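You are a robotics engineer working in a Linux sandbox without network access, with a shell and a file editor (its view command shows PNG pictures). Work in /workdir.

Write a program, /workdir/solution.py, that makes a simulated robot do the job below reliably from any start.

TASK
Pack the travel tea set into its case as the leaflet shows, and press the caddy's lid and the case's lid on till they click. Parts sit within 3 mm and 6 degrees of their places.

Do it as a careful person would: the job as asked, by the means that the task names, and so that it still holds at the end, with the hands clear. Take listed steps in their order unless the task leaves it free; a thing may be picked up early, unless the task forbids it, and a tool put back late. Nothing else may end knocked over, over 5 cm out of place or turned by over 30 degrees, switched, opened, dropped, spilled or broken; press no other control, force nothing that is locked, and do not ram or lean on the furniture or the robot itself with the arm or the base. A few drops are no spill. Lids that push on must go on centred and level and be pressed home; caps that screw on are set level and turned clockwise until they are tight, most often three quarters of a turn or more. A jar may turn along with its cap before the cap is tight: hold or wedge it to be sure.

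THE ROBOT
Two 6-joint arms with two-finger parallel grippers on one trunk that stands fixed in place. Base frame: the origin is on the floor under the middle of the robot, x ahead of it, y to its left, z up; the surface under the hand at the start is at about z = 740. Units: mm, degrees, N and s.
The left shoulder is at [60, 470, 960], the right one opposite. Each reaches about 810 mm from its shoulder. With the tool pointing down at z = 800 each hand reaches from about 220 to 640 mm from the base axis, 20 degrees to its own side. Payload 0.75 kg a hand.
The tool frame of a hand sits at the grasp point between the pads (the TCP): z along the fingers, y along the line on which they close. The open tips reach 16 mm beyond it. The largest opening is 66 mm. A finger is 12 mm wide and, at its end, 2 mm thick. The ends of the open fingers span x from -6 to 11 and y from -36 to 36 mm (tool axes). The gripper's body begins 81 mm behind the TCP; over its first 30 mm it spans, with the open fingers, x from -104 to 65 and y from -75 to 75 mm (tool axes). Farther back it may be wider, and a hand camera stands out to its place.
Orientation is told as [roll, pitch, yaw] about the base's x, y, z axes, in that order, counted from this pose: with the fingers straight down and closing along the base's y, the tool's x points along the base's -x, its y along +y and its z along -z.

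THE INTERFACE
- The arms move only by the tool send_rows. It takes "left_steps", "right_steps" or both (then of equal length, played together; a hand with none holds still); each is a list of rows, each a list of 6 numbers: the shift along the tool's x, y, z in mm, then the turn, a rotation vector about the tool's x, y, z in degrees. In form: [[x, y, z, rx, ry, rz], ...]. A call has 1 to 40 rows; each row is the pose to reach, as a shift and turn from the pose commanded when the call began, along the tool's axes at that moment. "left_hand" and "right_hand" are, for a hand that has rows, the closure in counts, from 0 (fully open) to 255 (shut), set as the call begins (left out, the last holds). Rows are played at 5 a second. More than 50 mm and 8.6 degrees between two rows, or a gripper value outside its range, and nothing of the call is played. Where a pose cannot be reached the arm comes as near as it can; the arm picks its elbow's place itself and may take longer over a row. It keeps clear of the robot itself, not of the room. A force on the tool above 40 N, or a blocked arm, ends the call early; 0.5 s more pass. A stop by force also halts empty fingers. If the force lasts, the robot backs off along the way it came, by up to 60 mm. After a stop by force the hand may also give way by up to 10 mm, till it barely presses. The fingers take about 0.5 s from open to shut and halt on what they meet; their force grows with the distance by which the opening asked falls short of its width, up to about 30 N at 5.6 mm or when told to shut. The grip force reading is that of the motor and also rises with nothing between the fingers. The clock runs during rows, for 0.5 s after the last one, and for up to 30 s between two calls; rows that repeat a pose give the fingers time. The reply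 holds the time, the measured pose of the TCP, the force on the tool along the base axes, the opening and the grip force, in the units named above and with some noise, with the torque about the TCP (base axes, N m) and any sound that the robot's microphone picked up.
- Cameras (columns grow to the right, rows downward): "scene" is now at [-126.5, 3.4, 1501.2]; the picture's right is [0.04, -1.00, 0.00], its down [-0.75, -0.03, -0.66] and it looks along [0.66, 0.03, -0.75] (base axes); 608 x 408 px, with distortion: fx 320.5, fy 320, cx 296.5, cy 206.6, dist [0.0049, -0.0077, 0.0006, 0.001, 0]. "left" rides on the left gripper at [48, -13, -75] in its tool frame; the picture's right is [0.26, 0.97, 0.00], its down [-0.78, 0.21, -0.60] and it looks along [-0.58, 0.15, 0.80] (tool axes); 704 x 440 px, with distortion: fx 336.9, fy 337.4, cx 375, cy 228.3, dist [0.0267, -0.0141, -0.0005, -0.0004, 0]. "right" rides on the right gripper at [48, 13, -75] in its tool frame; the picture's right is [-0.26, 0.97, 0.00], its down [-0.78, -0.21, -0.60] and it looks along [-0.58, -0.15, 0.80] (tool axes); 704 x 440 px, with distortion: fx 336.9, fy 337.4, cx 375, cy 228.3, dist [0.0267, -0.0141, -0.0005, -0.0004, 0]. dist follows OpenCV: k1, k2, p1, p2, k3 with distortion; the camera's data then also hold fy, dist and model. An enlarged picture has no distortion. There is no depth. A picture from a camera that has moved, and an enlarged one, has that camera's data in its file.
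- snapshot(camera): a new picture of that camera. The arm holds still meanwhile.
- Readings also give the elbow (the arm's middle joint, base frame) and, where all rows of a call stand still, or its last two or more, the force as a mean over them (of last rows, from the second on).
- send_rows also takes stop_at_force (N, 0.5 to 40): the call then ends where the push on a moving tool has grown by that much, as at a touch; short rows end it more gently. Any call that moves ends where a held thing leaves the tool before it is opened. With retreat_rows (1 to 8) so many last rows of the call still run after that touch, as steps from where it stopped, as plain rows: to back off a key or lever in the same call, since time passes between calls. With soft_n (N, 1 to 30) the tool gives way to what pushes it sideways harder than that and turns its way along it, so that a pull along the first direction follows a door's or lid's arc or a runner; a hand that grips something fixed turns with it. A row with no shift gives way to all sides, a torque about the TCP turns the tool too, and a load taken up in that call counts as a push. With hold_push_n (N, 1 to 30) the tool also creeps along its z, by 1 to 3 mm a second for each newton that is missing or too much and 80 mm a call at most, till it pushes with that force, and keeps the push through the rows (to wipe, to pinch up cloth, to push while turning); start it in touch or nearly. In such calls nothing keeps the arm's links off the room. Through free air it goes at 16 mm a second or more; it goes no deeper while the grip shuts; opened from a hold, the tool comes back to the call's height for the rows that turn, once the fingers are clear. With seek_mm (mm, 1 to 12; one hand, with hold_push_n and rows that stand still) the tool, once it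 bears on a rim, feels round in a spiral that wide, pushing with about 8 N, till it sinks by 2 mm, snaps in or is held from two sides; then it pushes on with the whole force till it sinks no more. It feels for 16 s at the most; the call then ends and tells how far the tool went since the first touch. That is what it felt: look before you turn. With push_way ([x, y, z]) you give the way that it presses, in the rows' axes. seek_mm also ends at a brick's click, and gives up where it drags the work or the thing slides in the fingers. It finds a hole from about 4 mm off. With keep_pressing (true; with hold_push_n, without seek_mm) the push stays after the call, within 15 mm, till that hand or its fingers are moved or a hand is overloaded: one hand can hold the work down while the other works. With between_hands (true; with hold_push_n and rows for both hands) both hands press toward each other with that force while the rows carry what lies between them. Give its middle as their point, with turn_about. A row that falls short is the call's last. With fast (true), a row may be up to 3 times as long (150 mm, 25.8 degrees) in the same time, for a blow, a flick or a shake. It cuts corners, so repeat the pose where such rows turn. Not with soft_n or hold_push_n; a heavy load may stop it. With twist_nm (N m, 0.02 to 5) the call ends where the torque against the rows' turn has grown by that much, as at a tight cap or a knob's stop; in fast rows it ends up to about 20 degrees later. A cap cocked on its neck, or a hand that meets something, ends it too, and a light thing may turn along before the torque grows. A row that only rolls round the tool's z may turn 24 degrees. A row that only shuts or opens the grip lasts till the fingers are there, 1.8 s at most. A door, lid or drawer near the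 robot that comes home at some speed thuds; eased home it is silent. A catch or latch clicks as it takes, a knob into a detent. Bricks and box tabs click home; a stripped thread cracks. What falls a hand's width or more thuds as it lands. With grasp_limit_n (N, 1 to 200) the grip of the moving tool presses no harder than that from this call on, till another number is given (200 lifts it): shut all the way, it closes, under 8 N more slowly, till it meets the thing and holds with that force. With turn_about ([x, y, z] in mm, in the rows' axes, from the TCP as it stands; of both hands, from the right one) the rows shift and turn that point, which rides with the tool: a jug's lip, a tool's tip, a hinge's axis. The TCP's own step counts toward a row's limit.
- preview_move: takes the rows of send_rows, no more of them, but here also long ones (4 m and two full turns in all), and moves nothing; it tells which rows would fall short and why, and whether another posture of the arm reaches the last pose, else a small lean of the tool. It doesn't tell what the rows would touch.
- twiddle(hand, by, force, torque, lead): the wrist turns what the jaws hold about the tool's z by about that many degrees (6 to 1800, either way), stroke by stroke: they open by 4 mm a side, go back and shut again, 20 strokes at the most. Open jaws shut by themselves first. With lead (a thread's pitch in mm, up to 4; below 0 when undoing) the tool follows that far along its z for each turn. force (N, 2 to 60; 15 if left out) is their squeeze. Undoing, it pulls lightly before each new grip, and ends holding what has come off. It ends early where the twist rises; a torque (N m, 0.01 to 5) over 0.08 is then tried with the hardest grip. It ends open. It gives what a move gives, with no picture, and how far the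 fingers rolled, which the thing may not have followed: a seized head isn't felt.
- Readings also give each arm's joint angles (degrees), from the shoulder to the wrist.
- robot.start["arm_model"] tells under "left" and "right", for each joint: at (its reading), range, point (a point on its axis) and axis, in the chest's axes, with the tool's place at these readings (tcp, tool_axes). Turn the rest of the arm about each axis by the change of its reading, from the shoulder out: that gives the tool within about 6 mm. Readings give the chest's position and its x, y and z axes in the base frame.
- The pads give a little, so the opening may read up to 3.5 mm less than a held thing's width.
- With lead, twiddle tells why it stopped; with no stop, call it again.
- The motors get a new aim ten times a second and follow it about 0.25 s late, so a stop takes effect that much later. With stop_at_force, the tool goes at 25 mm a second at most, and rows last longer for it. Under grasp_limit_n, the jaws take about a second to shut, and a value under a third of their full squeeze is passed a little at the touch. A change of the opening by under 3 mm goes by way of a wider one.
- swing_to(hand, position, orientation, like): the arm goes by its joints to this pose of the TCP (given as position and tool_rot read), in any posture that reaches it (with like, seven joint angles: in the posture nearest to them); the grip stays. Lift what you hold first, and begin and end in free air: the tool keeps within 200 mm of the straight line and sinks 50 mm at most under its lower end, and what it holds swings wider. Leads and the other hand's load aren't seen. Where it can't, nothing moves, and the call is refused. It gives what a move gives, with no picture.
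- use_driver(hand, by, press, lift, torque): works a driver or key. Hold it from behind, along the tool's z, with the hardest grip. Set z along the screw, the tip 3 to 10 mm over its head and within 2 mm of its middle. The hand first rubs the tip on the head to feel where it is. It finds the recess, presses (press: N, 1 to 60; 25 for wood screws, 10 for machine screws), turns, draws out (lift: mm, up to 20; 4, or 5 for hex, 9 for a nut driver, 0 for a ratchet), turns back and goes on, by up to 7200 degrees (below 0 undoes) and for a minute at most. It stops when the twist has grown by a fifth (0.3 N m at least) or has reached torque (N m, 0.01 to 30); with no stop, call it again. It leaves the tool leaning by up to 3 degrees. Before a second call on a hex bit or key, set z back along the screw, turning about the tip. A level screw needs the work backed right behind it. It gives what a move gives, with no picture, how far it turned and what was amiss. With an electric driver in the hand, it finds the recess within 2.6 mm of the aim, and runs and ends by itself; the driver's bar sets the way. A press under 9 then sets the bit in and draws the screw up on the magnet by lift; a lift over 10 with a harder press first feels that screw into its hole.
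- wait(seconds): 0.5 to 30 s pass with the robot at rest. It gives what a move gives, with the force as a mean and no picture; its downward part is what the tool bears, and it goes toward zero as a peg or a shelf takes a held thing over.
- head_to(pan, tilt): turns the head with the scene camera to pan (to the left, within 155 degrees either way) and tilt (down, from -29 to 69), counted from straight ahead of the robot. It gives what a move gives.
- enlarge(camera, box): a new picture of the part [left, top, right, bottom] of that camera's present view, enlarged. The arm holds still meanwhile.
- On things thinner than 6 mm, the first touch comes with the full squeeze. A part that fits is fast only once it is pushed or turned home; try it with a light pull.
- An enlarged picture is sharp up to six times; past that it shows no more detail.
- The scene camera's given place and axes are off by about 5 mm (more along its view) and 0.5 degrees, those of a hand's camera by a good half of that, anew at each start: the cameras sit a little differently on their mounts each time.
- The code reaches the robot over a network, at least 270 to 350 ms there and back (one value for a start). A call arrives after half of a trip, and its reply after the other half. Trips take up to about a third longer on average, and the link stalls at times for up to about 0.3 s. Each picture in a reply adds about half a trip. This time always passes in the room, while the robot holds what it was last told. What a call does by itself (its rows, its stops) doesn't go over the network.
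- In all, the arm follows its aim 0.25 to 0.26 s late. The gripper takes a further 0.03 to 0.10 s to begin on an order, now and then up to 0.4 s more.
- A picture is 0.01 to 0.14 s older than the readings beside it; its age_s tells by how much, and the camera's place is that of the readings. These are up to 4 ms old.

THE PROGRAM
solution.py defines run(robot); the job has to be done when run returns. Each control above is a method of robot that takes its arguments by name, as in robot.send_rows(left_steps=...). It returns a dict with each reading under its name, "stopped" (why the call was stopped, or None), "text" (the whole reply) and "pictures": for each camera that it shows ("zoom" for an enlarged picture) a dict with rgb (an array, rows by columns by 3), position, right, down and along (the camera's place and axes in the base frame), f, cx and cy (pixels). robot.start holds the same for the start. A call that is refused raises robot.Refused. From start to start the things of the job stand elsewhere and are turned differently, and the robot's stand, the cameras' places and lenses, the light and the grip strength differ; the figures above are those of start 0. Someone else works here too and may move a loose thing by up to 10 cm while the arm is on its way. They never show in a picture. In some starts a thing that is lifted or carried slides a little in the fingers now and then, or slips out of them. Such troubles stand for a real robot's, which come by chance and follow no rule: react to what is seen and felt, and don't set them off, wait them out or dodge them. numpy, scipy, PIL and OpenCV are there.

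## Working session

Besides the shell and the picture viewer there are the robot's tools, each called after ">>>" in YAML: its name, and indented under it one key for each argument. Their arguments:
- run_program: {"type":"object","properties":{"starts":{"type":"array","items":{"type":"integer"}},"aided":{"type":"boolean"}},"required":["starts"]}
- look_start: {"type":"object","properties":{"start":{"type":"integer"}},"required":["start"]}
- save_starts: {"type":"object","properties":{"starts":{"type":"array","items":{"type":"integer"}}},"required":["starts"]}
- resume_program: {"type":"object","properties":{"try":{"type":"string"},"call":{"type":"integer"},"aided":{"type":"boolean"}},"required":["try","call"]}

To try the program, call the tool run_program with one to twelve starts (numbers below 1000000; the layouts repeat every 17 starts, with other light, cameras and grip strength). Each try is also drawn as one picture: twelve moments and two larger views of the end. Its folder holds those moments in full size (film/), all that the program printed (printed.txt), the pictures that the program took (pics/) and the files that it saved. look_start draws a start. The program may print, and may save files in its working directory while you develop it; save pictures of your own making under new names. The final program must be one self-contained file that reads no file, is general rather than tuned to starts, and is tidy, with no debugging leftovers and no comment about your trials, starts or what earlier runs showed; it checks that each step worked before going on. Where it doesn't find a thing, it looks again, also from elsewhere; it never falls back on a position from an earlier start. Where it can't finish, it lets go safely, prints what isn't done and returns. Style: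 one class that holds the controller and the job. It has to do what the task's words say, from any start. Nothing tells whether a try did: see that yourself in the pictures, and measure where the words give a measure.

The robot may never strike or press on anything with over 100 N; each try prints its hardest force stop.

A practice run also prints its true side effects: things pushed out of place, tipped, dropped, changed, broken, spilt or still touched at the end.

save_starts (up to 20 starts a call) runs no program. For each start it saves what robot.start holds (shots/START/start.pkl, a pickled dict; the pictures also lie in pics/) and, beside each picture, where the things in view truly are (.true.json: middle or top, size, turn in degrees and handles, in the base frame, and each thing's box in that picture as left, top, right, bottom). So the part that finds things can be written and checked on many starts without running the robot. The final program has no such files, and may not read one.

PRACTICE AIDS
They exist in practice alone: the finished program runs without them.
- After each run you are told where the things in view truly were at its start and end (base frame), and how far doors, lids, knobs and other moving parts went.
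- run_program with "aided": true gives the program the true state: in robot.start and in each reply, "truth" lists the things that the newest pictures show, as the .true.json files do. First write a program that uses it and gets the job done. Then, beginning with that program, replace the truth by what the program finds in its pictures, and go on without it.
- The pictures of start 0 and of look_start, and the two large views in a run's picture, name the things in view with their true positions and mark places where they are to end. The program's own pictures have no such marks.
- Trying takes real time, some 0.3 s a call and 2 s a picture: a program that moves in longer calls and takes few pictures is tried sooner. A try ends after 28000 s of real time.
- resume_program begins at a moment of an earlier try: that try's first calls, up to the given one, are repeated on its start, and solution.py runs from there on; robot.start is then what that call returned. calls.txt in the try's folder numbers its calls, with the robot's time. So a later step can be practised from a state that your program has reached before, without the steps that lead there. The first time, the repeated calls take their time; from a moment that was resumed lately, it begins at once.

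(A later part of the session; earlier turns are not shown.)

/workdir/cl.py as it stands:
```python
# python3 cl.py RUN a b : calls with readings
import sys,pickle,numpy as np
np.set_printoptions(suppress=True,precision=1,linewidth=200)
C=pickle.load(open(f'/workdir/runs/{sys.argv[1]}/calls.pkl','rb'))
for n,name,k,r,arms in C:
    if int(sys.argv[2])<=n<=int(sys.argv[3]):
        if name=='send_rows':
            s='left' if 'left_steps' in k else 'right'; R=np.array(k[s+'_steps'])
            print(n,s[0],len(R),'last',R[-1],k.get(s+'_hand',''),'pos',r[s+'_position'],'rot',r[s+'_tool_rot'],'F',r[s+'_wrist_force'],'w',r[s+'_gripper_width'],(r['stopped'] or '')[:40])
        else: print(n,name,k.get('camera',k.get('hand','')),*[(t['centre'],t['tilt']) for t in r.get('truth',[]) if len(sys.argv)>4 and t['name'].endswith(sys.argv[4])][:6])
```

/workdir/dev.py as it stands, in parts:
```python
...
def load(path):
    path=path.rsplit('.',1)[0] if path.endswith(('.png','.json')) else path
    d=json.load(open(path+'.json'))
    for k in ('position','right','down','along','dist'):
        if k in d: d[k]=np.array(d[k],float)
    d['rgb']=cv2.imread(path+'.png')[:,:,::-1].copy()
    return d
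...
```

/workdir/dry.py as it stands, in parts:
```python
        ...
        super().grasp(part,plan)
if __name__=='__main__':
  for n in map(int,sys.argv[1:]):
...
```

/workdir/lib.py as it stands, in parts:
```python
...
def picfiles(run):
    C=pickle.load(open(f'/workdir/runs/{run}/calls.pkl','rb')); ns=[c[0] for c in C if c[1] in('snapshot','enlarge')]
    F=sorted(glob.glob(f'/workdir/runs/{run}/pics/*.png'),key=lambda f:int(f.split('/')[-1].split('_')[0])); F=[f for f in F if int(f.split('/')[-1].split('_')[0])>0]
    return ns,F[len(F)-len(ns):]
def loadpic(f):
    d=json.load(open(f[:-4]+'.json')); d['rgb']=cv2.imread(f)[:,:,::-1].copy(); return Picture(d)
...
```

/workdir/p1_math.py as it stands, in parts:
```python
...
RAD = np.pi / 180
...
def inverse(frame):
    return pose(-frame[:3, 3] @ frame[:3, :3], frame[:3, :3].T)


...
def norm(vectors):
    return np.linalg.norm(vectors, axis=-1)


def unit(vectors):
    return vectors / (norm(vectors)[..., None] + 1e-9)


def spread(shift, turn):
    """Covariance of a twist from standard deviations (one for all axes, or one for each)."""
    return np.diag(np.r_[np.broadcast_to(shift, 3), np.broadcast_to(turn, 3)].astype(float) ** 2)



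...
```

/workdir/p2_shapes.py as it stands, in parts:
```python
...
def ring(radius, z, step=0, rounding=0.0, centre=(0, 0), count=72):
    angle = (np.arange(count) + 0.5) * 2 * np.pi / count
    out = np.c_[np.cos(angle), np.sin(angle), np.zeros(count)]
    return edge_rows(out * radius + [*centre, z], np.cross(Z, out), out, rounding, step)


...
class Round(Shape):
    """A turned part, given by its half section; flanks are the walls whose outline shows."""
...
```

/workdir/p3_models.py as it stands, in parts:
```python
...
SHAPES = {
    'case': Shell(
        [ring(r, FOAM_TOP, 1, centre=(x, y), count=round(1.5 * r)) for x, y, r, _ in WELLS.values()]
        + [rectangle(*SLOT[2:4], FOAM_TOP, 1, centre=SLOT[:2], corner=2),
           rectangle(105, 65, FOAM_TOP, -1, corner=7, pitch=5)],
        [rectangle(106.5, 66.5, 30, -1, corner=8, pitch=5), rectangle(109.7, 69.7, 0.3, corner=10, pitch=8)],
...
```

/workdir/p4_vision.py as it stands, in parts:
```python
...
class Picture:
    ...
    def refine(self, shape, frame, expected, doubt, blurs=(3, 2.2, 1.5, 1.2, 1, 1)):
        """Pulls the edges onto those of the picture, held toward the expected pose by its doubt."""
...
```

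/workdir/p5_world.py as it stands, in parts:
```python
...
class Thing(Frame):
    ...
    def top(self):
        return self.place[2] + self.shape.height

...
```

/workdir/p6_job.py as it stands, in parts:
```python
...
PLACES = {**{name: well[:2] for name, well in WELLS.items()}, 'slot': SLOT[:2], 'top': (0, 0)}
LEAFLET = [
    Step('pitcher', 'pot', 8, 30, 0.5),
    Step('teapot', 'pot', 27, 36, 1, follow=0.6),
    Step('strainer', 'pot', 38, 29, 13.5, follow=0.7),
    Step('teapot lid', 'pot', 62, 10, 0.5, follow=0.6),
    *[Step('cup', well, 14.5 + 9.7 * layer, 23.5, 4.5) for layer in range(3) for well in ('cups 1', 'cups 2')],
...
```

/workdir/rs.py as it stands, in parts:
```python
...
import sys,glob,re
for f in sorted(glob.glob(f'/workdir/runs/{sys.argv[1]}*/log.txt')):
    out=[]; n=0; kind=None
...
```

View /workdir/v/a.png

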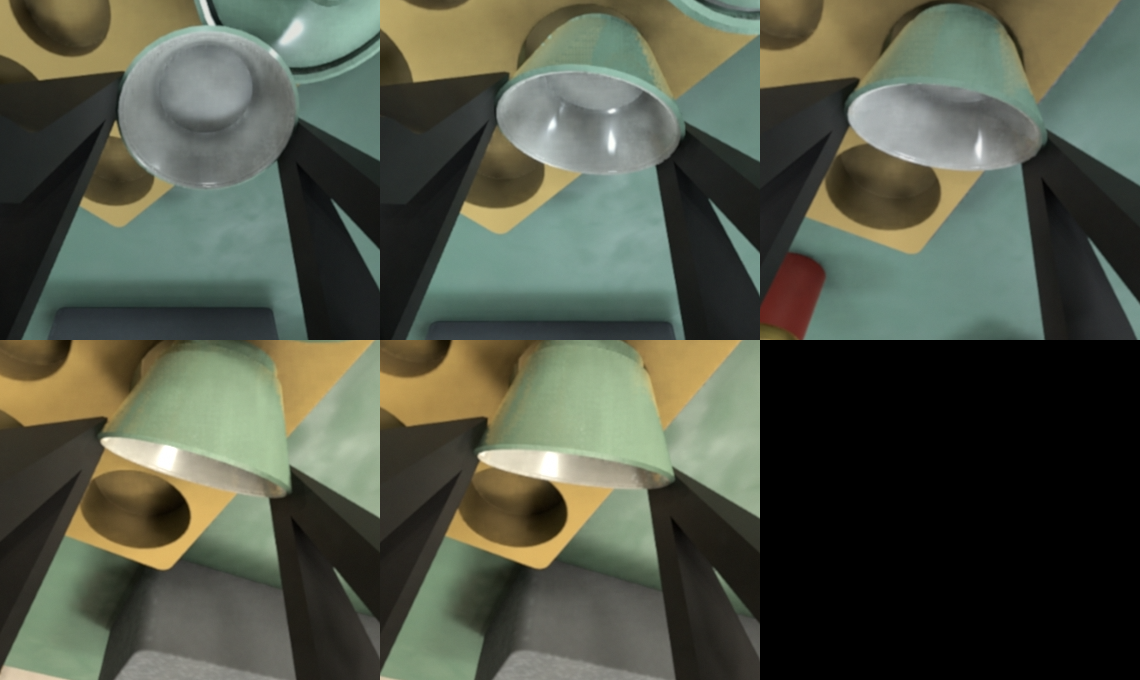

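```bash
cd /workdir; cat > lg.sh <<'E'
awk -v a=$2 -v b=$3 '{n=substr($1,2)+0; if(n>=a&&n<=b)print}' /workdir/runs/$1/log.txt | cut -c1-${4:-170}
E
bash lg.sh 023_start24 128 142; python3 cl.py 023_start24 134 141 case; bash lg.sh 023_start31 96 110;  python3 cl.py 023_start31 102 109 case; bash lg.sh 023_start29 615 630; python3 cl.py 023_start29 620 628 'case lid'
```

```text
[128 240s]     see case 0.83/345 [-0.6 -8.6 -0. ] t0/0
[130 243s]     see case 0.80/314 [-0.9 -8.4 -0.1] t0/0
[140 260s] setback: the fingers did not get down round the case
134 r 3 last [ 3.2  1.4  6.7 -0.4  0.4  0.2]  pos [539.8, -55.7, 796.8] rot [-0.7, -14.3, 79.9] F [-12.1, -9.3, -0.9] w 30.8 
135 r 3 last [-3.  -2.  -6.6  0.4 -0.5 -0.1]  pos [543.0, -53.9, 806.6] rot [-1.1, -15.1, 80.0] F [7.4, 5.4, 1.2] w 30.8 
136 r 3 last [ 2.9  2.3  6.9 -0.4  0.5 -0. ]  pos [541.9, -52.8, 804.9] rot [-1.4, -14.8, 80.1] F [-11.8, -8.7, 1.4] w 30.8 
137 r 3 last [-0.6 -1.6 -3.6  0.2 -0.3  0. ]  pos [542.5, -53.6, 806.9] rot [-1.2, -14.9, 80.1] F [-15.9, -12.0, 0.6] w 30.8 
138 r 5 last [ 3.2  0.8 13.5 -0.1  0.3  0.1]  pos [542.9, -53.5, 791.8] rot [-1.0, -14.5, 80.0] F [0.1, 0.1, 1.2] w 30.8 
139 r 3 last [-3.5 -1.9 -8.3  0.5 -0.6 -0.1]  pos [541.0, -54.6, 785.7] rot [-0.6, -14.3, 79.8] F [-7.2, -5.4, -2.7] w 30.8 
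140 r 3 last [-0.2 -0.3 -1.   0.1 -0.  -0.1]  pos [538.7, -56.6, 782.1] rot [-0.5, -14.2, 79.6] F [-2.5, -1.9, -3.3] w 30.8 
141 r 18 last [ 322.5  116.1 -390.4    8.2   12.5   78.8]  pos [349.5, -438.9, 1084.4] rot [2.5, -0.4, 1.0] F [0.5, 1.3, -1.2] w 30.8 
[98 180s]     see cup 0.69/72 [-3.6 -0.9 -0.1] t0/0
[98 180s]   grasp case [563.  10.] right lean 10 cost 26
[102 190s]     see case 0.81/351 [-4.7 -1.8 0.2] t0/0
[104 193s]     see case 0.79/320 [-3.3 -1.  0.2] t0/0
[108 200s] setback: the fingers did not get down round the case
102 snapshot right ([567.0, 12.0, 759.0], 0)
103 r 5 last [-20.1  -4.8  49.5   0.6   1.    3.4]  pos [494.4, -3.1, 809.5] rot [3.8, -13.5, 9.2] F [0.1, -0.2, 1.0] w 65.9 
104 snapshot right ([567.0, 12.0, 759.0], 0)
105 r 4 last [ 0.9  0.8  8.3 -0.3 -0.4 -0.1] 135 pos [495.9, -1.6, 797.8] rot [3.8, -13.5, 9.2] F [-10.6, -12.6, -0.1] w 31.1 
106 r 4 last [ 3.8 -1.4 12.6  0.2  0.3 -0. ]  pos [496.5, -0.9, 785.3] rot [3.8, -13.4, 9.3] F [5.6, 6.5, 0.6] w 31.1 
107 r 3 last [-4.2  2.2 -8.8 -0.5 -0.7  0.1]  pos [497.6, 0.2, 786.3] rot [3.9, -13.7, 9.2] F [12.0, 15.3, -0.9] w 31.1 
108 r 3 last [ 0.5 -0.6 -0.2  0.1  0.   0. ]  pos [495.3, -2.6, 779.3] rot [3.5, -13.2, 9.4] F [15.1, 17.4, -4.4] w 31.1 
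109 r 19 last [ 136.6 -391.2 -367.7    6.9   12.6   12.5]  pos [349.1, -447.8, 1086.2] rot [0.1, -0.8, -3.2] F [0.7, 0.7, -2.9] w 31.1 
[615 960s]     see case 0.69/135 [ 1.6 -2.3 1.3] t0/0 | persimmon 0.73/41 [ 0.9 -3.3 0.9] t0/0
[615 960s]   sits persimmon [ 0.3  0.9 -0.6] 0.3
[615 960s] packed: persimmon
[618 966s]   TRUE pitcher 1,-0,-0 | teapot 1,-1,0 | strainer 1,-1,0 | teapot lid 1,-1,0 | cup 1,-1,-0 | cup 1,-0,0 | cup 1,-0,-0 | cup 1,-0,-0 | cup -0,-0,0 | cup 1,-0,-0
[618 966s]   grasp case lid [ 630. -230.] right lean 10 cost 14
[620 970s]     see case lid 0.72/234 [-0.5 -5.9 -0.3] t0/0
[622 972s]     see case lid 0.68/189 [-0.7 -6.2 -0.4] t0/0
[627 981s] setback: the fingers did not get down round the case lid
620 snapshot right ([631.0, -224.0, 786.0], 0)
621 r 5 last [-19.2  -1.   49.6   0.4   2.5   0.2]  pos [633.0, -221.4, 861.3] rot [1.0, -10.9, 15.9] F [-15.6, -5.8, -1.7] w 65.4 
622 snapshot right ([631.0, -224.0, 786.0], 0)
623 r 4 last [ 1.4 -0.4  9.   0.1  0.3  0. ] 85 pos [634.2, -222.3, 854.0] rot [0.8, -10.6, 16.0] F [-16.3, -7.1, -1.8] w 44.3 
624 r 3 last [-0.6  1.1 -3.4 -0.1 -0.2 -0.1]  pos [633.7, -222.5, 849.8] rot [0.6, -10.5, 16.1] F [15.1, 6.1, 1.1] w 44.3 
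625 r 5 last [ 5.8 -0.9 25.8  0.1  0.6  0. ]  pos [633.8, -221.7, 828.8] rot [0.7, -10.1, 16.1] F [-11.1, -4.9, -1.4] w 44.3 
626 r 3 last [-3.6 -0.2 -8.8 -0.1 -0.8  0.1]  pos [634.0, -223.1, 831.3] rot [0.8, -10.6, 16.0] F [-9.7, -4.4, -2.1] w 44.3 
627 r 3 last [ 3.2  0.9  8.3  0.1  0.8 -0.1]  pos [635.9, -223.1, 836.5] rot [0.6, -10.5, 16.0] F [-4.4, -2.0, 0.8] w 44.3 
628 r 16 last [ 286.6 -133.9 -312.5    2.8   10.    18.2]  pos [347.6, -446.6, 1085.1] rot [0.1, -1.0, -2.2] F [5.2, 0.5, 2.4] w 44.3 
```

```bash
cd /workdir; bash lg.sh 023_start29 498 572 200 | cut -c1-200; python3 cl.py 023_start29 505 530 persimmon | cut -c1-150
```

```text
[499 794s]     see persimmon 0.78/72 [ 7.1 -1.4 -0.1] t0/0
[501 796s]     see persimmon 0.72/72 [ 7. -1.6 0. ] t0/0
[505 803s]    width 36.1
[507 805s]     see persimmon 0.62/62 [ 6.5 -1.9 0.8] t1/1
[509 810s]   MOVED [-0.   3.  -4.4 -1.4  0.6 -0.4] 0.3725593294358314 0.6265061540388082
[509 810s]     see case 0.61/94 [ 2.4 -2.1 1.4] t0/0 | persimmon 0.63/64 [ 1.9 -2.2 2.2] t2/1
[511 813s]     see case 0.70/84 [ 1.9 -2.  1.5] t0/0 | persimmon 0.63/64 [ 1.3 -2.5 2.6] t1/4
[513 817s]   lower 6.5 [ 0.7 -0.7  6.5 -0.2 -0.2  0.5]
[514 819s]   press 4 [ 0.1  0.1  0.   0.  -0.1  0. ] [4.5, -4.5, 15.0]
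[515 819s]     see case 0.68/85 [ 2.3 -2.1 1.4] t0/0 | persimmon 0.66/65 [ 1.7 -2.2 2.4] t0/3
[515 819s]   sits persimmon [ 0.5  0.8 13. ] 0.3
[517 821s]     see case 0.70/84 [ 2.1 -2.1 1.2] t0/0 | persimmon 0.64/64 [ 1.6 -2.6 2.6] t0/3
[525 833s]   lower 6.5 [ 0.6 -0.   6.9 -0.1 -0.2  0.1]
[526 835s]   press 4 [ 0.4 -0.2 -0.3 -0.3 -0.3  0. ] [-3.2, 1.8, 12.6]
[527 835s]     see case 0.67/84 [ 2.2 -2.2 1.3] t0/0 | persimmon 0.67/64 [ 1.9 -2.1 2.3] t1/2
[527 835s]   sits persimmon [ 0.9  0.8 13. ] 0.8
[529 837s]     see case 0.69/83 [ 1.7 -2.1 1.3] t0/0 | persimmon 0.65/65 [ 1.3 -2.7 2.7] t0/2
[537 849s]   lower 6.5 [ 0.7 -0.6  6.9 -0.2 -0.2  0.1]
[538 851s]   press 4 [ 0.6 -0.3 -0.2 -0.1 -0.2 -0. ] [5.6, -5.5, 17.4]
[539 851s]     see case 0.69/90 [ 2.3 -2.2 1.2] t0/0 | persimmon 0.67/64 [ 1.9 -2.7 2.2] t1/1
[539 851s]   sits persimmon [ 1.9  0.2 12.9] 0.9
[541 853s]     see case 0.69/86 [ 2. -2.  1.3] t0/0 | persimmon 0.65/65 [ 1.7 -2.  2.9] t0/2
[547 863s]   lower 6.5 [ 0.8 -0.6  6.8 -0.2 -0.2  0.2]
[548 864s]   press 4 [ 0.1 -0.1 -0.2 -0.  -0.2  0. ] [-2.3, 2.3, 11.9]
[549 864s]     see case 0.67/88 [ 2.5 -2.1 1.4] t0/0 | persimmon 0.67/64 [ 2.1 -2.6 3.2] t1/1
[549 864s]   sits persimmon [-0.1  0.3 12.7] 0.8
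[551 866s]     see case 0.71/85 [ 2.2 -2.1 1.3] t0/0 | persimmon 0.63/64 [ 1.5 -2.6 2.3] t0/2
[557 876s]   lower 6.5 [ 0.4 -0.4  6.4 -0.1 -0.2  0.3]
[558 878s]   press 4 [ 0.1  0.1 -0.1  0.1 -0.3  0. ] [2.3, -4.1, 13.8]
[559 878s]     see case 0.69/84 [ 2.2 -2.1 1.3] t0/0 | persimmon 0.67/64 [ 1.8 -2.2 2.3] t1/2
[559 878s]   sits persimmon [ 0.8  1.8 12.8] 0.7
[561 880s]     see case 0.67/86 [ 2. -2.3 1.3] t0/0 | persimmon 0.66/65 [ 2. -2.6 2.7] t0/2
[569 892s]   lower 6.5 [-0.1 -0.2  6.4  0.1  0.   0.4]
[570 894s]   press 4 [ 0.  -0.  -0.  -0.  -0.   0.1] [4.0, -5.1, 15.7]
[571 894s]     see case 0.65/92 [ 2.3 -2.2 1.2] t0/0 | persimmon 0.66/64 [ 2.1 -2.2 3.1] t0/2
[571 894s]   sits persimmon [ 0.  -0.1 12.7] 0.4
[571 894s] setback: the persimmon does not go in
505 l 2 last [0. 0. 0. 0. 0. 0.] 255 pos [364.7, 401.8, 763.4] rot [-0.8, 1.8, -15.3] F [4.2, -0.6, 0.1] w 36.1 
506 l 5 last [ -2.8   0.  -27.8  -0.1  -0.7   0.2]  pos [365.5, 401.9, 788.3] rot [-0.9, 1.6, -15.5] F [-0.5, 0.0, -4.1] w 36.1 
507 snapshot left ([361.0, 401.0, 780.0], 1)
508 l 17 last [-117.  -326.9  -47.9    1.2    1.1   74.7]  pos [395.8, 59.5, 836.5] rot [-2.8, 0.7, -90.0] F [-6.8, 8.5, -1.5] w 35.6 
509 snapshot left ([395.0, 58.0, 832.0], 1)
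510 l 6 last [-26.7   2.6  32.    0.4   1.1   0.8]  pos [396.0, 32.4, 802.4] rot [-3.3, 1.8, -90.9] F [-5.7, 7.3, -0.9] w 35.6 
511 snapshot left ([395.0, 31.0, 798.0], 4)
512 l 3 last [-0.7  1.1 -2.6 -0.4 -1.9 -0.4]  pos [396.0, 32.2, 798.5] rot [-3.3, 0.4, -90.4] F [4.0, -6.9, -1.9] w 35.6 
513 l 4 last [ 1.2 -0.6 17.   0.4  0.6  0. ]  pos [396.4, 31.6, 795.3] rot [-3.2, 0.3, -90.0] F [3.9, -5.1, 10.8] w 35.6 
514 l 4 last [ 5.4 -3.1 12.4  1.   1.5 -0.5]  pos [396.5, 31.6, 795.3] rot [-3.1, 0.4, -90.0] F [4.5, -4.5, 15.0] w 35.6 
515 snapshot left ([395.0, 30.0, 791.0], 3)
516 l 3 last [ -5.8   3.  -33.9  -1.5  -2.7   0.6]  pos [396.2, 32.2, 800.6] rot [-3.5, 0.0, -90.5] F [2.2, -2.4, -3.0] w 35.6 
517 snapshot left ([395.0, 31.0, 796.0], 3)
518 l 3 last [ 0.5 -1.2  8.7  0.1 -0.   0.1]  pos [395.9, 32.8, 795.8] rot [-3.2, -0.3, -90.4] F [6.5, -8.1, -1.1] w 35.6 
519 l 3 last [-0.9  1.  -4.5 -0.3 -0.4  0. ]  pos [396.2, 31.4, 798.0] rot [-3.3, -0.5, -90.4] F [-5.1, 5.4, -1.6] w 35.6 
520 l 3 last [ 0.2 -0.5  0.5 -0.   0.1  0.1]  pos [396.4, 32.1, 796.4] rot [-3.1, -0.5, -90.7] F [4.2, -5.3, -2.2] w 35.6 
521 l 3 last [ 0.1 -0.4 -0.5  0.1  0.  -0.1]  pos [395.9, 32.6, 796.9] rot [-3.1, -0.5, -90.7] F [7.2, -9.4, -2.7] w 35.6 
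522 l 3 last [-0.8  0.4 -1.3 -0.1 -0.1 -0. ]  pos [396.1, 31.8, 800.3] rot [-3.0, -0.8, -90.7] F [5.2, -6.5, -1.9] w 35.6 
523 l 3 last [ 2.1 -1.1  8.6  0.5  0.7 -0.1]  pos [395.9, 32.2, 799.8] rot [-3.2, -0.5, -90.4] F [-2.1, 2.7, -0.2] w 35.6 
524 l 3 last [ 0.4 -0.4  1.5  0.1  0.   0.1]  pos [395.6, 32.8, 797.2] rot [-3.1, -0.5, -90.6] F [-4.6, 6.5, -0.8] w 35.6 
525 l 4 last [ 0.   1.6  8.5 -0.1 -0.1 -0. ]  pos [396.4, 32.0, 795.4] rot [-3.0, -0.6, -90.5] F [-9.0, 11.4, 0.9] w 35.6 
526 l 4 last [ 6.4 -3.3 11.9  1.   1.6 -0.1]  pos [396.7, 31.9, 795.1] rot [-2.7, -0.9, -90.5] F [-3.2, 1.8, 12.6] w 35.6 
527 snapshot left ([395.0, 30.0, 791.0], 2)
528 l 3 last [ -7.9   2.6 -34.2  -1.5  -2.4   0.2]  pos [395.2, 31.1, 800.6] rot [-3.3, -0.7, -90.5] F [6.8, -8.6, -1.4] w 35.6 
529 snapshot left ([394.0, 30.0, 796.0], 2)
530 l 3 last [ 2.4  0.7 11.8  0.4  0.4 -0.1]  pos [397.3, 32.0, 798.4] rot [-3.1, -0.8, -90.4] F [-5.4, 7.2, -0.5] w 35.6 
```

```bash
cd /workdir; bash lg.sh 023_start26 405 440 ; echo; bash lg.sh 023_start28 250 285; echo; bash lg.sh 023_start21 495 600 | grep -v ' see ' | cut -c1-120
```

```text
[411 690s]   lower 13.5 [-0.3  0.8 -0.5  0.3  0.1 -0.1]
[412 691s]   lower 4.5 [-0.9  1.3 -0.2  0.1  0.  -0.1]
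[413 691s]     see case 0.77/39 [ 5.5 -3.6 -0.5] t0/0 | cup 0.58/42 [ 5.6 -4. -0.8] t0/0 | cup 0.66/77 [ 5.9 -4.3 -1.5] t0/0
[413 691s]   sits cup [-1.4  2.5  4.1] 0.2
[415 694s]     see case 0.82/39 [ 5.5 -3.7 -0.5] t0/0 | cup 0.62/56 [ 5.4 -4. -0.7] t0/0 | cup 0.62/77 [ 5.1 -4.5 -0.9] t0/1
[423 706s]   lower 13.5 [ 0.5 -0.4 -0.4  0.2 -0.   0.2]
[424 708s]   lower 4.5 [-0.2 -0.1 -4.5  0.3  0.2 -0.2]
[425 708s]     see case 0.75/43 [ 5.4 -3.4 -0.5] t0/0 | cup 0.58/39 [ 5.3 -3.7 -0.7] t0/0 | cup 0.67/77 [ 5.4 -4.5 -0.7] t0/0
[425 708s]   sits cup [-0.7  1.2 -0.1] 0.5
[429 715s]     see case 0.82/56 [ 5.3 -3.8 -0.5] t0/0 | cup 0.78/90 [ 5.5 -5.1 -1.7] t0/0
[429 715s]   sits cup [-0.4  0.9 -1. ] 0.2
[429 715s] packed: cup
[429 715s]   grasp caddy [400. 250.] left lean 5 cost 5
[431 719s]     see caddy 0.62/177 [ 8.8 -3. -0.3] t0/0
[433 722s]     see caddy 0.64/171 [ 8.5 -2.6 -0.5] t0/0
[437 729s]    width 42.7
[439 731s]     see caddy 0.64/158 [ 9.2 -3.2 -0.6] t0/0

[250 433s]   lower 4.5 [ 1.4 -1.4  5.3 -0.3 -0.3  0.2]
[251 434s]   press 4 [ 0.1 -0.1 -1.  -0.2  0.1  0.1] [1.4, -1.6, 10.5]
[252 434s]     see case 0.75/71 [-4.8 -1.6 -0.4] t0/0 | cup 0.67/56 [-4.2 -1.6 -0.1] t1/1
[252 434s]   sits cup [ 0.7 -2.1  8.8] 0.5
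[254 437s]     see case 0.76/71 [-4.7 -1.6 -0.4] t0/0 | cup 0.61/56 [-4.5 -1.7 -0.7] t0/1
[257 442s]   lower 13.5 [ 0.3  0.4 -0.7  0.1 -0.   0.1]
[258 444s]   lower 4.5 [ 0.6 -0.6  4.4 -0.3 -0.2 -0.1]
[259 446s]   press 4 [ 0.1  0.  -0.2 -0.2  0.2 -0.1] [1.0, -0.9, 11.5]
[260 446s]     see case 0.73/71 [-4.8 -1.4 -0.3] t0/0 | cup 0.69/56 [-4.6 -1.5 0. ] t0/1
[260 446s]   sits cup [ 0.2 -1.3  8.8] 0.4
[262 448s]     see case 0.76/69 [-4.8 -1.5 -0.2] t0/0 | cup 0.67/56 [-4.2 -1.2 -0.4] t0/0
[270 461s]   lower 13.5 [-0.6  0.6 -0.4  0.1  0.2  0.1]
[271 462s]   lower 4.5 [-0.3  0.3  4.9 -0.   0.1 -0.1]
[272 464s]   press 4 [ 0.9  2.2 -4.2  0.1  0.1  0.4] [-3.5, 7.7, 8.0]
[273 464s]     see case 0.78/67 [-3.8 -1.4 -0.1] t0/0 | cup 0.69/56 [-4.6 -1.4 -0.5] t0/0
[273 464s]   sits cup [1.1 2.1 5.2] 0.4
[277 470s]     see case 0.74/119 [-3.8 -1.2 -0.4] t0/0 | cup 0.76/72 [-4.2 -2.1 -1.8] t3/0
[277 470s]   sits cup [-0.2 -0.4 -2. ] 2.6
[277 470s] packed: cup
[277 470s]   grasp cup [558. 188.] left lean 15 cost 24
[279 474s]     see cup 0.71/90 [-3.9 -2.2 0.1] t0/0
[281 476s]     see cup 0.72/90 [-3.9 -2.  0.2] t0/0
[285 483s]    width 48.5

[505 796s]   lower 20 [ 0.7 -0.7  3.7 -0.2 -0.1  0.1]
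[506 798s]   lower 0.5 [ 0.1  0.1 -1.5  0.1  0.1 -0.3]
[507 798s]   sits caddy [ 0.6 -0.5 -0.9] 0.4
[511 804s]   sits caddy [-0.1  0.1 -1.2] 1.3
[511 804s] packed: caddy
[511 804s]   grasp caddy lid [525. 520.] left lean 5 cost 6
[522 824s]    width 44.3
[536 845s]   lower 0 [ 1.1 -1.5  4.4 -0.4 -0.1  0.1]
[537 847s]   press 4 [-0.6  0.5 -3.7  0.3  0.5  0. ] [-5.1, 10.5, 7.4]
[538 847s]   sits caddy lid [-1.  -0.3  0.8] 5.7
[544 856s]   lower 0 [ 1.6 -1.9  6.4 -0.5 -0.3 -0.1]
[545 858s]   press 4 [ 0.3  0.4 -0.3 -0.2  0.4  0.2] [0.6, 0.0, 10.8]
[546 858s]   sits caddy lid [ 2.4 -1.8  6.2] 3.1
[556 872s]   lower 0 [ 1.  -1.5  6.  -0.3 -0.1 -0.1]
[557 873s]   press 4 [-0.  -0.  -1.3  0.   0.5  0.2] [0.4, 0.8, 10.8]
[558 873s]   sits caddy lid [ 1.6 -0.9  4.7] 5.8
[565 884s]   lower 0 [ 1.6 -2.2  7.1 -0.6 -0.2 -0.1]
[566 885s]   press 4 [-0.3  0.8 -0.9 -0.   0.7  0. ] [-2.3, 8.0, 10.5]
[567 885s]   sits caddy lid [ 0.6 -2.2  6.4] 2.2
[577 899s]   lower 0 [ 1.  -2.2  6.3 -0.6 -0.4 -0.1]
[578 901s]   press 4 [-2.4  1.2 -5.4 -0.1  1.2  0.5] [0.3, 0.8, 7.8]
[579 901s]   sits caddy lid [-2.3  0.4  1.1] 6.4
[589 915s]   lower 0 [ 0.4 -1.8  7.1 -0.7 -0.2  0.2]
[590 917s]   press 4 [-0.5  0.9 -1.7 -0.1  0.5  0.2] [3.6, -3.0, 10.7]
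[591 917s]   sits caddy lid [ 0.8 -1.9  5.8] 4.0
[591 917s] setback: the caddy lid does not go in
```

```bash
cd /workdir; cat > fs.py <<'E'
# python3 fs.py RUNPREFIX : the last 'sits' of each part, and the TRUE line
import sys,glob,re
for f in sorted(glob.glob(f'/workdir/runs/{sys.argv[1]}*/log.txt')):
    out=[]; last=None; true=''
    for l in open(f):
        if ' sits ' in l: last=[float(x) for x in re.search(r'\[([-\d. ]*)\] ([\d.]+)$',l).expand(r'\1 \2').split()]
        if 'packed:' in l and last: out.append(f"{last[0]:.1f},{last[1]:.1f}"+(f"t{last[3]:.0f}" if last[3]>2.5 else ''))
        if 'TRUE' in l: true=re.sub(r'[a-z ]+ (-?\d+,-?\d+),\S+',r'\1',l.split('TRUE')[1]).replace('-0','0').replace('|','').strip()
    print(f.split('/')[-2][9:],' '.join(out))
    if true: print('    T',true)
E
python3 fs.py 023; grep TRUE runs/023_start19/log.txt
```

```text
19 -0.1,1.1 -1.6,-1.2 -0.7,-0.8 0.0,-0.7 -0.9,0.4 -1.0,-0.5 -1.0,0.1 -1.2,0.8 -1.0,-0.7 -2.5,-1.2 0.1,-0.6 -2.5,1.0 0.4,0.0 0.5,-0.8 -0.3,0.0
    T 1,0 1,-2 2,-2 1,0 2,-3 1,-1 1,-1 0,-1 0,-1 1,-2 0,0 1,1 0,1 0,0
21 -0.5,-0.7 -0.2,-1.4 -1.4,-0.0 0.4,-0.2 0.6,0.1 -0.4,0.5 1.0,-1.0 0.2,-0.3 0.5,-1.3 -0.2,-0.2 -0.1,0.1 -1.6,0.6 0.7,-0.1 -0.1,0.4 -0.2,-0.5
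    T 0,0 1,0 2,-1 2,0 0,0 0,0 1,1 2,1 1,0 2,1 0,0 -1,0 0,1 0,0
22 1.2,0.5 0.1,-0.6 -1.2,-1.5 0.8,0.6 1.0,-0.9 1.0,-1.0 0.5,-1.8 0.9,-0.3 -0.3,-0.8 0.6,-0.1 -0.6,0.1 -0.6,0.1 0.6,-0.8 0.4,-0.4 -0.4,0.1
    T -1,-1 1,-1 0,-1 0,0 0,0 1,1 0,0 1,1 2,0 1,0 -1,-1 0,0 0,0 -1,-1
23 0.3,0.8 -0.4,-0.3 -1.7,-0.7 -0.8,0.2 -0.1,0.4 0.3,0.1 0.5,-0.5 -0.7,1.3 0.9,-1.4 -0.4,0.5 -0.8,-0.3 -1.4,0.4 0.1,-0.4 0.2,0.7 -0.7,0.3
    T 1,-2 1,-2 1,-2 0,-2 0,-1 -1,-1 2,0 -1,-1 -1,-1 1,0 1,-1 0,0 0,0 1,-1
24 -0.2,-0.0 0.2,-0.8 -0.4,-1.2 0.6,0.6 0.6,-1.1 1.1,-0.2 0.2,-0.5 0.2,-0.0 -0.6,-0.4 0.7,-0.3 0.1,0.3 -1.2,0.5 0.8,1.3 0.1,-0.2 -0.3,-0.2
    T 1,-1 2,-1 2,1 1,1 0,0 0,0 0,-1 0,0 1,1 -1,0 0,0 1,0 0,1 0,0
26 -0.5,0.5 0.1,0.1 -0.0,0.4 0.2,0.8 0.1,0.0 -0.1,1.1 -0.3,-1.2 -0.5,1.5 -1.1,-1.9 -0.4,0.9 -0.3,0.2 -1.5,0.3 -0.1,-0.3 -0.0,0.3 0.2,0.5
    T 0,0 -1,0 -1,0 -1,-2 0,0 -1,-1 2,-1 1,-1 -2,-1 -2,-1 0,-1 0,-1 1,-1 0,-1
27 0.9,1.1 0.0,-0.4 0.0,1.1 -0.1,0.5 -0.6,-0.2 -0.6,-1.5 0.1,-1.6 0.0,-2.0 -0.3,-1.7 0.6,-2.1 -0.8,0.8t3 -1.9,0.2 -0.7,-0.6 -0.8,-0.1 -1.2,-1.4
    T 1,0 1,0 1,0 1,0 -1,1 -1,2 -2,0 -1,0 -2,0 -2,2 1,0 0,1 0,0 1,0
28 0.1,0.1 -1.5,-1.5 -0.7,1.1 0.3,0.1 -0.2,-0.4t3 -1.0,0.1 -0.4,0.2 -1.2,0.9 -0.4,1.2 -1.0,0.3 0.9,-0.5 -0.3,-0.2 0.1,-0.3 -0.1,0.4 -0.9,-0.3
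    T 0,0 0,0 -1,0 -1,0 -1,-1 -2,0 0,0 -1,0 -2,-1 -2,-1 1,1 0,0 0,0 1,1
29 1.7,0.3 0.4,0.2 0.3,0.9 0.5,0.8 0.5,0.6 -0.4,-0.1 0.3,-0.3 0.2,0.2 0.3,-0.6 0.3,-0.1 -0.1,-0.4 -1.4,-0.0 0.7,0.1 0.3,0.9 -0.2,-1.2
    T 1,0 1,-1 1,-1 1,-1 1,-1 1,0 1,0 1,0 0,0 1,0 0,-1 1,-1 1,-1 0,-1
30 1.2,-0.4 -0.4,-0.9 -0.3,0.6 0.5,-1.6 0.2,-0.6 0.2,-1.2 -0.1,-0.5 -0.7,-1.9 0.9,-0.8 -0.6,-0.8 -0.3,0.4 -0.8,-0.1 -0.1,-0.1 0.3,0.0 -0.4,0.2
    T -1,0 -1,0 0,0 -1,0 -1,0 -2,1 -1,1 0,-1 -1,0 -1,-1 0,1 0,-1 -1,0 0,1
31 0.3,-0.1 -0.4,0.3 -1.6,-0.3 0.3,-0.4 -0.8,1.0 -0.8,0.5 -0.9,0.6 2.0,1.6 -1.7,0.5 -1.3,1.6 -0.1,-0.3 -1.4,0.8 -0.3,-0.6 -0.8,-0.1 0.0,0.7
    T -1,0 -1,-1 0,-2 -1,-1 -1,-1 0,-1 -1,-1 0,-2 -1,-2 -2,-2 0,0 0,-1 0,-1 0,0
32 -0.3,-0.3 -0.2,-1.0 -0.6,-0.7 -0.5,0.5 -1.0,-0.5 -0.6,-0.0 -1.4,-0.1 -1.5,-0.8 -2.5,-1.1 -1.2,-0.4 -0.1,-0.5 -0.9,-0.3 -0.3,-0.2 -0.8,0.2 0.2,0.5
    T 1,0 1,-1 1,0 0,-1 1,-1 1,-1 1,-2 1,-1 1,0 1,0 1,0 -1,-1 0,1 1,0
[580 972s]   TRUE pitcher 1,-0,-0 | teapot 1,-2,0 | strainer 2,-2,0 | teapot lid 1,-0,0 | cup 2,-3,0 | cup 1,-1,-0 | cup 1,-1,0 | cup 0,-1,-0 | cup 0,-1,-0 | cup 1,-2,-0 | caddy -0,0,0 | persimmon 1,1,0 | scoop 0,1,-0 | caddy lid -0,0,-1
```

```bash
cd /workdir; python3 - <<'E'
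import glob,re,numpy as np,collections
np.set_printoptions(suppress=True,precision=2)
D=collections.defaultdict(list)
for f in sorted(glob.glob('runs/023*/log.txt')):
    S=[];L=None;i=0
    for l in open(f):
        if ' lower ' in l: L=[float(x) for x in re.search(r'\[([-\d. ]*)\]$',l)[1].split()]
        if ' sits ' in l: S.append([float(x) for x in re.search(r'\[([-\d. ]*)\] ([\d.]+)$',l).expand(r'\1 \2').split()])
        if 'packed:' in l:
            k=l.split('packed:')[1].strip()
            if k=='cup': k+=str((i-4)//2)
            D[k].append(L[:3]+S[-2][:3]+S[-1][:3]); i+=1
for k,v in D.items():
    v=np.array(v); rms=lambda a:np.sqrt(np.mean(np.sum(a**2,1)))
    print(f'{k:11s} n={len(v)} tool miss {rms(v[:,:2]):.2f} z {v[:,2].mean():.1f}+-{v[:,2].std():.1f} | held {rms(v[:,3:5]):.2f} held-miss {rms(v[:,3:5]-v[:,:2]):.2f} z {v[:,5].mean():.1f} | final {rms(v[:,6:8]):.2f} max {np.linalg.norm(v[:,6:8],axis=1).max():.1f} change {rms(v[:,6:8]-v[:,3:5]):.2f} mean',v[:,6:8].mean(0))
E
```

```text
pitcher     n=12 tool miss 0.77 z -0.3+-1.3 | held 0.83 held-miss 1.11 z 0.5 | final 0.99 max 1.7 change 1.02 mean [0.34 0.24]
teapot      n=12 tool miss 0.73 z -1.4+-0.5 | held 0.88 held-miss 0.84 z -0.4 | final 1.10 max 2.1 change 0.54 mean [-0.33 -0.63]
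strainer    n=12 tool miss 0.90 z -0.1+-1.1 | held 1.16 held-miss 0.76 z 13.3 | final 1.28 max 1.9 change 1.44 mean [-0.69 -0.09]
teapot lid  n=12 tool miss 0.84 z 0.3+-0.6 | held 0.77 held-miss 0.69 z 1.1 | final 0.85 max 1.7 change 0.48 mean [0.18 0.1 ]
cup0        n=24 tool miss 0.88 z 0.7+-1.8 | held 1.30 held-miss 1.19 z 5.0 | final 0.96 max 1.6 change 0.93 mean [-0.12 -0.14]
cup1        n=24 tool miss 0.81 z 0.1+-1.3 | held 1.23 held-miss 1.08 z 4.9 | final 1.34 max 2.6 change 1.41 mean [-0.16 -0.23]
cup2        n=24 tool miss 1.11 z 0.3+-2.3 | held 1.28 held-miss 1.38 z 4.0 | final 1.48 max 2.8 change 1.56 mean [-0.45 -0.45]
caddy       n=12 tool miss 0.69 z 0.0+-1.3 | held 0.98 held-miss 0.73 z 0.7 | final 0.64 max 1.1 change 1.09 mean [-0.18 -0.06]
caddy lid   n=12 tool miss 0.65 z 1.3+-1.5 | held 1.23 held-miss 1.38 z 0.6 | final 1.49 max 2.7 change 0.86 mean [-1.29  0.27]
scoop       n=12 tool miss 1.12 z 1.6+-1.8 | held 1.27 held-miss 1.63 z 1.7 | final 0.73 max 1.5 change 1.36 mean [ 0.16 -0.17]
persimmon   n=12 tool miss 0.88 z 1.1+-0.9 | held 1.26 held-miss 1.18 z 7.6 | final 0.66 max 0.9 change 0.93 mean [-0.07  0.11]
case lid    n=12 tool miss 1.60 z 4.3+-1.3 | held 0.84 held-miss 1.60 z 0.5 | final 0.83 max 1.8 change 1.25 mean [-0.35 -0.11]
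```

```bash
cd /workdir; cat > bias.py <<'E'
import sys,glob,re,pickle,numpy as np,collections
np.set_printoptions(suppress=True,precision=2)
D=collections.defaultdict(list)
for f in sorted(glob.glob(f'runs/{sys.argv[1]}*/log.txt')):
    try: C=pickle.load(open(f.replace('log.txt','calls.pkl'),'rb'))
    except FileNotFoundError: continue
    G={e['n']:e['cam'] for e in pickle.load(open(f.replace('log.txt','log.pkl'),'rb'))}
    held={c[0]:[a[1] for a in c[4]] for c in C}
    for l in open(f):
        if ' see ' not in l: continue
        n=int(l[1:].split()[0]); it=re.findall(r'([a-z ]+) ([\d.]+)/(\d+) \[([-\d. ]+)\] t(\d+)/(\d+)',l.split(' see ')[1])
        e={}
        for k,s,c,v,t,tt in it:
            if float(s)>0.35: e.setdefault(k.strip(),[]).append(np.array(v.split(),float))
        if 'case' not in e: continue
        a=G[n][:3,2].copy(); 
        # tool -x is roughly the picture's down; use the view's horizontal part
        a[2]=0; a/=np.linalg.norm(a); b=np.cross([0,0,1],a)
        for k,v in e.items():
            if k!='case':
                d=v[-1]-e['case'][0]; D[k,k in held[n]].append([d@a,d@b,d[2]])
for k in sorted(D): v=np.array(D[k]); print(k,len(v),'mean along,across,z',v.mean(0),'sd',v.std(0))
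E
python3 bias.py 023
```

```text
('caddy', False) 54 mean along,across,z [ 0.6   0.16 -1.21] sd [0.76 0.44 0.87]
('caddy', True) 36 mean along,across,z [ 0.58 -0.   -0.99] sd [0.68 0.51 0.65]
('caddy lid', False) 12 mean along,across,z [ 0.16 -0.25  0.01] sd [0.6  0.35 0.34]
('caddy lid', True) 55 mean along,across,z [0.1  0.03 0.09] sd [0.68 0.39 0.48]
('case lid', False) 12 mean along,across,z [-0.33  0.69 -0.02] sd [0.75 0.7  0.59]
('case lid', True) 12 mean along,across,z [-0.01  0.24 -0.33] sd [0.54 0.59 0.77]
('cup', False) 72 mean along,across,z [ 0.44 -0.15 -0.81] sd [0.47 0.53 0.41]
('cup', True) 226 mean along,across,z [ 0.62 -0.02 -0.66] sd [0.93 0.58 0.76]
('persimmon', False) 12 mean along,across,z [ 0.05  0.02 -0.39] sd [0.4  0.52 0.2 ]
('persimmon', True) 49 mean along,across,z [-0.22 -0.16  1.13] sd [0.48 0.47 0.4 ]
('pitcher', False) 32 mean along,across,z [ 0.33 -0.12  0.29] sd [0.62 0.51 0.36]
('pitcher', True) 38 mean along,across,z [ 0.1  -0.34 -0.39] sd [0.59 0.71 0.59]
('scoop', False) 12 mean along,across,z [0.15 0.21 0.81] sd [0.66 0.79 0.44]
('scoop', True) 36 mean along,across,z [0.14 0.12 0.07] sd [0.36 0.87 0.46]
('strainer', False) 18 mean along,across,z [ 0.47 -0.13  0.2 ] sd [0.63 0.61 0.18]
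('strainer', True) 36 mean along,across,z [ 0.14 -0.03  0.27] sd [0.67 0.61 0.54]
('teapot', False) 45 mean along,across,z [ 0.25 -0.14 -0.59] sd [0.47 0.57 0.22]
('teapot', True) 36 mean along,across,z [ 0.14  0.05 -0.46] sd [0.6  0.59 0.46]
('teapot lid', False) 12 mean along,across,z [ 0.49 -0.43  0.38] sd [0.68 0.67 0.31]
('teapot lid', True) 36 mean along,across,z [ 0.06 -0.29  0.98] sd [0.61 0.63 0.42]
```

```bash
cd /workdir; cat > refit.py <<'E'
# refits parts resting in the case (after release) with a loose prior, relative to the case in the same picture
from lib import *
import sys,re,os
def samples(kind,prefix='023'):
    out=[]
    for d in sorted(glob.glob(f'/workdir/runs/{prefix}*/log.pkl')):
        run=d.split('/')[-2]; L=pickle.load(open(d,'rb')); P=dict(zip(*picfiles(run)))
        ns=[int(l[1:].split()[0]) for l in open(d.replace('log.pkl','log.txt')) if l.rstrip().endswith('packed: '+kind)]
        for n in ns:
            e=[x for x in L if x['n']==n and x['kind']==kind]; c=[x for x in L if x['n']==n and x['kind']=='case']
            if e and c and c[0]['fit'] is not None: out.append((run,n,P[n],e[-1],c[0]))
    return out
def test(kind,S,shape):
    R=[]
    for run,n,f,e,c in S:
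        P=loadpic(f); back=inverse(e['cam']); P.screens=[(SHAPES[k],back@w) for k,w in e['screens']]
        fit=P.refine(shape,e['fit'],e['fit'],spread(4,6),blurs=(1.5,1.2,1,1,1,1))
        case=dict(e['screens'])['case']; cam=inverse(case)@e['cam']; loc=cam@fit.frame
        a=unit(cam[:3,2]*[1,1,0]); b=np.cross(Z,a)
        st=min((s for s in LEAFLET if s.kind==kind),key=lambda s:norm(loc[:3,3]-[*PLACES[s.place],s.foot]))
        off=loc[:3,3]-[*PLACES[st.place],st.foot]; top=off+(loc[:3,2]-Z)*shape.height
        R.append([off@a,off@b,off[2],top@a,top@b,loc[:3,2]@a/RAD,loc[:3,2]@b/RAD,fit.score])
    R=np.array(R); print(f'{kind:10s}',len(R),'mean',R.mean(0),'sd',R.std(0))
if __name__=='__main__':
    print('foot along, across, z | top along, across | tilt along, across | score')
    for kind in ('pitcher','teapot','strainer','teapot lid','cup','caddy','caddy lid','persimmon','scoop'): test(kind,samples(kind),SHAPES[kind])
E
OMP_NUM_THREADS=1 python3 refit.py
```

```text
foot along, across, z | top along, across | tilt along, across | score
pitcher    12 mean [ 0.78 -0.1  -0.37  0.8   0.16  0.02  0.27  0.54] sd [1.06 0.77 0.47 0.57 0.48 0.83 0.75 0.04]
teapot     12 mean [-0.01 -0.01 -0.66  0.2  -0.02  0.26 -0.02  0.57] sd [0.81 0.78 0.22 0.81 0.8  0.23 0.25 0.03]
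strainer   12 mean [-0.48  0.69  0.17 -0.49  0.65 -0.02 -0.07  0.7 ] sd [1.18 1.   0.19 1.2  1.03 0.29 0.3  0.05]
teapot lid 12 mean [ 0.14 -0.21  0.3   0.36 -0.3   0.46 -0.19  0.66] sd [1.17 0.91 0.33 1.24 1.01 0.4  0.48 0.04]
cup        72 mean [ 0.15 -0.38 -1.18  0.32 -0.41  0.33 -0.05  0.79] sd [1.06 0.88 0.46 1.02 0.87 0.54 0.44 0.04]
caddy      12 mean [ 0.04 -0.03 -1.59  1.18 -0.24  1.14 -0.21  0.56] sd [0.8  0.61 0.97 0.59 0.45 1.08 0.55 0.05]
caddy lid  1 mean [-0.41 -0.06 -0.82 -0.28 -0.15  0.47 -0.34  0.62] sd [0. 0. 0. 0. 0. 0. 0. 0.]
persimmon  12 mean [-0.21 -0.08 -0.54  0.48  0.01  1.32  0.17  0.72] sd [0.57 0.51 0.28 0.59 0.62 0.29 0.44 0.03]
scoop      12 mean [ 0.15  0.08  0.53  0.13  0.05 -0.07 -0.09  0.75] sd [0.49 0.59 0.61 0.51 0.56 0.44 0.81 0.04]
```

```bash
cd /workdir; cat > t15.py <<'E'
from refit import *
S=samples('caddy'); sec=SHAPES['caddy'].section
for rn,zn,rs,zs,fl in [(18.6,57.8,21.9,47,22.1),(18.35,57.8,21.9,47,22.1),(18.35,57.8,21.6,47,21.8),(18.35,57.5,21.6,47,21.8),(18.35,57.8,21.6,46.5,21.8),(18.35,57.8,21.6,47.5,21.8),(18.45,57,21.75,46.5,21.9),(18.45,57.2,21.7,47,21.9)]:
    print(rn,zn,rs,zs,fl,end=' '); test('caddy',S,Round(sec,[ring(rn,zn,1),ring(rs,zs),ring(22.1,.4,1)],[((fl,2),(fl,44))]))
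S=samples('cup')[::2]; sec=SHAPES['cup'].section
for r,z,ro in [(25.5,29.5,.5),(25.3,29.5,.5),(25.3,29.3,.5),(25.35,29.2,.5)]:
    print(r,z,ro,end=' '); test('cup',S,Round(sec,[ring(r,z,-1,ro)],[((17,3),(26,30))]))
E
OMP_NUM_THREADS=1 python3 t15.py; python3 -c "
import json;T=json.load(open('/workdir/shots/0/pics/000_scene.true.json'));T=T if isinstance(T,list) else T['things']
for t in T:
    if 'caddy' in t['name']: print(t)"
```

```text
18.6 57.8 21.9 47 22.1 caddy      12 mean [ 0.04 -0.03 -1.59  1.18 -0.24  1.14 -0.21  0.56] sd [0.8  0.61 0.97 0.59 0.45 1.08 0.55 0.05]
18.35 57.8 21.9 47 22.1 caddy      12 mean [-0.17 -0.07 -0.33  0.47 -0.22  0.64 -0.15  0.54] sd [1.03 0.8  1.03 0.63 0.44 1.37 0.72 0.04]
18.35 57.8 21.6 47 21.8 caddy      12 mean [-0.88 -0.18  0.08  0.2  -0.21  1.08 -0.03  0.55] sd [0.73 0.68 1.06 0.59 0.44 1.01 0.56 0.05]
18.35 57.5 21.6 47 21.8 caddy      12 mean [-0.8  -0.18  0.35  0.21 -0.22  1.   -0.04  0.56] sd [0.79 0.71 1.07 0.56 0.44 0.96 0.6  0.05]
18.35 57.8 21.6 46.5 21.8 caddy      12 mean [-0.9  -0.16  0.07  0.24 -0.21  1.14 -0.04  0.53] sd [0.7  0.63 1.05 0.69 0.45 1.11 0.53 0.05]
18.35 57.8 21.6 47.5 21.8 caddy      12 mean [-0.66 -0.21 -0.01  0.23 -0.23  0.89 -0.01  0.57] sd [1.03 0.73 1.17 0.62 0.44 0.98 0.59 0.05]
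18.45 57 21.75 46.5 21.9 caddy      12 mean [-0.57 -0.18 -0.04  0.69 -0.24  1.25 -0.05  0.56] sd [0.74 0.79 0.49 0.47 0.45 0.79 0.66 0.05]
18.45 57.2 21.7 47 21.9 caddy      12 mean [-0.29 -0.13 -0.11  0.64 -0.24  0.92 -0.11  0.57] sd [1.02 0.8  0.99 0.55 0.44 1.   0.7  0.05]
25.5 29.5 0.5 cup        36 mean [ 0.31 -0.44 -1.14  0.62 -0.52  0.59 -0.16  0.8 ] sd [1.04 0.79 0.54 0.85 0.79 0.62 0.52 0.04]
25.3 29.5 0.5 cup        36 mean [-0.21 -0.4  -0.09  0.08 -0.47  0.56 -0.14  0.8 ] sd [1.06 0.78 0.57 0.86 0.77 0.65 0.51 0.04]
25.3 29.3 0.5 cup        36 mean [-0.2  -0.4   0.11  0.08 -0.47  0.55 -0.14  0.8 ] sd [1.06 0.78 0.57 0.86 0.77 0.65 0.52 0.04]
25.35 29.2 0.5 cup        36 mean [-0.07 -0.41 -0.06  0.22 -0.48  0.55 -0.14  0.8 ] sd [1.06 0.78 0.56 0.86 0.78 0.65 0.53 0.04]
{'name': 'pocket caddy', 'centre': [323.0, 227.0, 769.0], 'size': [44.0, 44.0, 58.0], 'yaw': -166.0, 'tilt': 0, 'foot_top_z': [740.0, 798.0], 'box': [211, 246, 231, 271]}
{'name': 'pocket caddy lid', 'centre': [441.0, 250.0, 748.0], 'size': [46.0, 46.0, 16.0], 'yaw': -180.0, 'tilt': 0, 'foot_top_z': [740.0, 756.0], 'box': [215, 221, 230, 235]}
```

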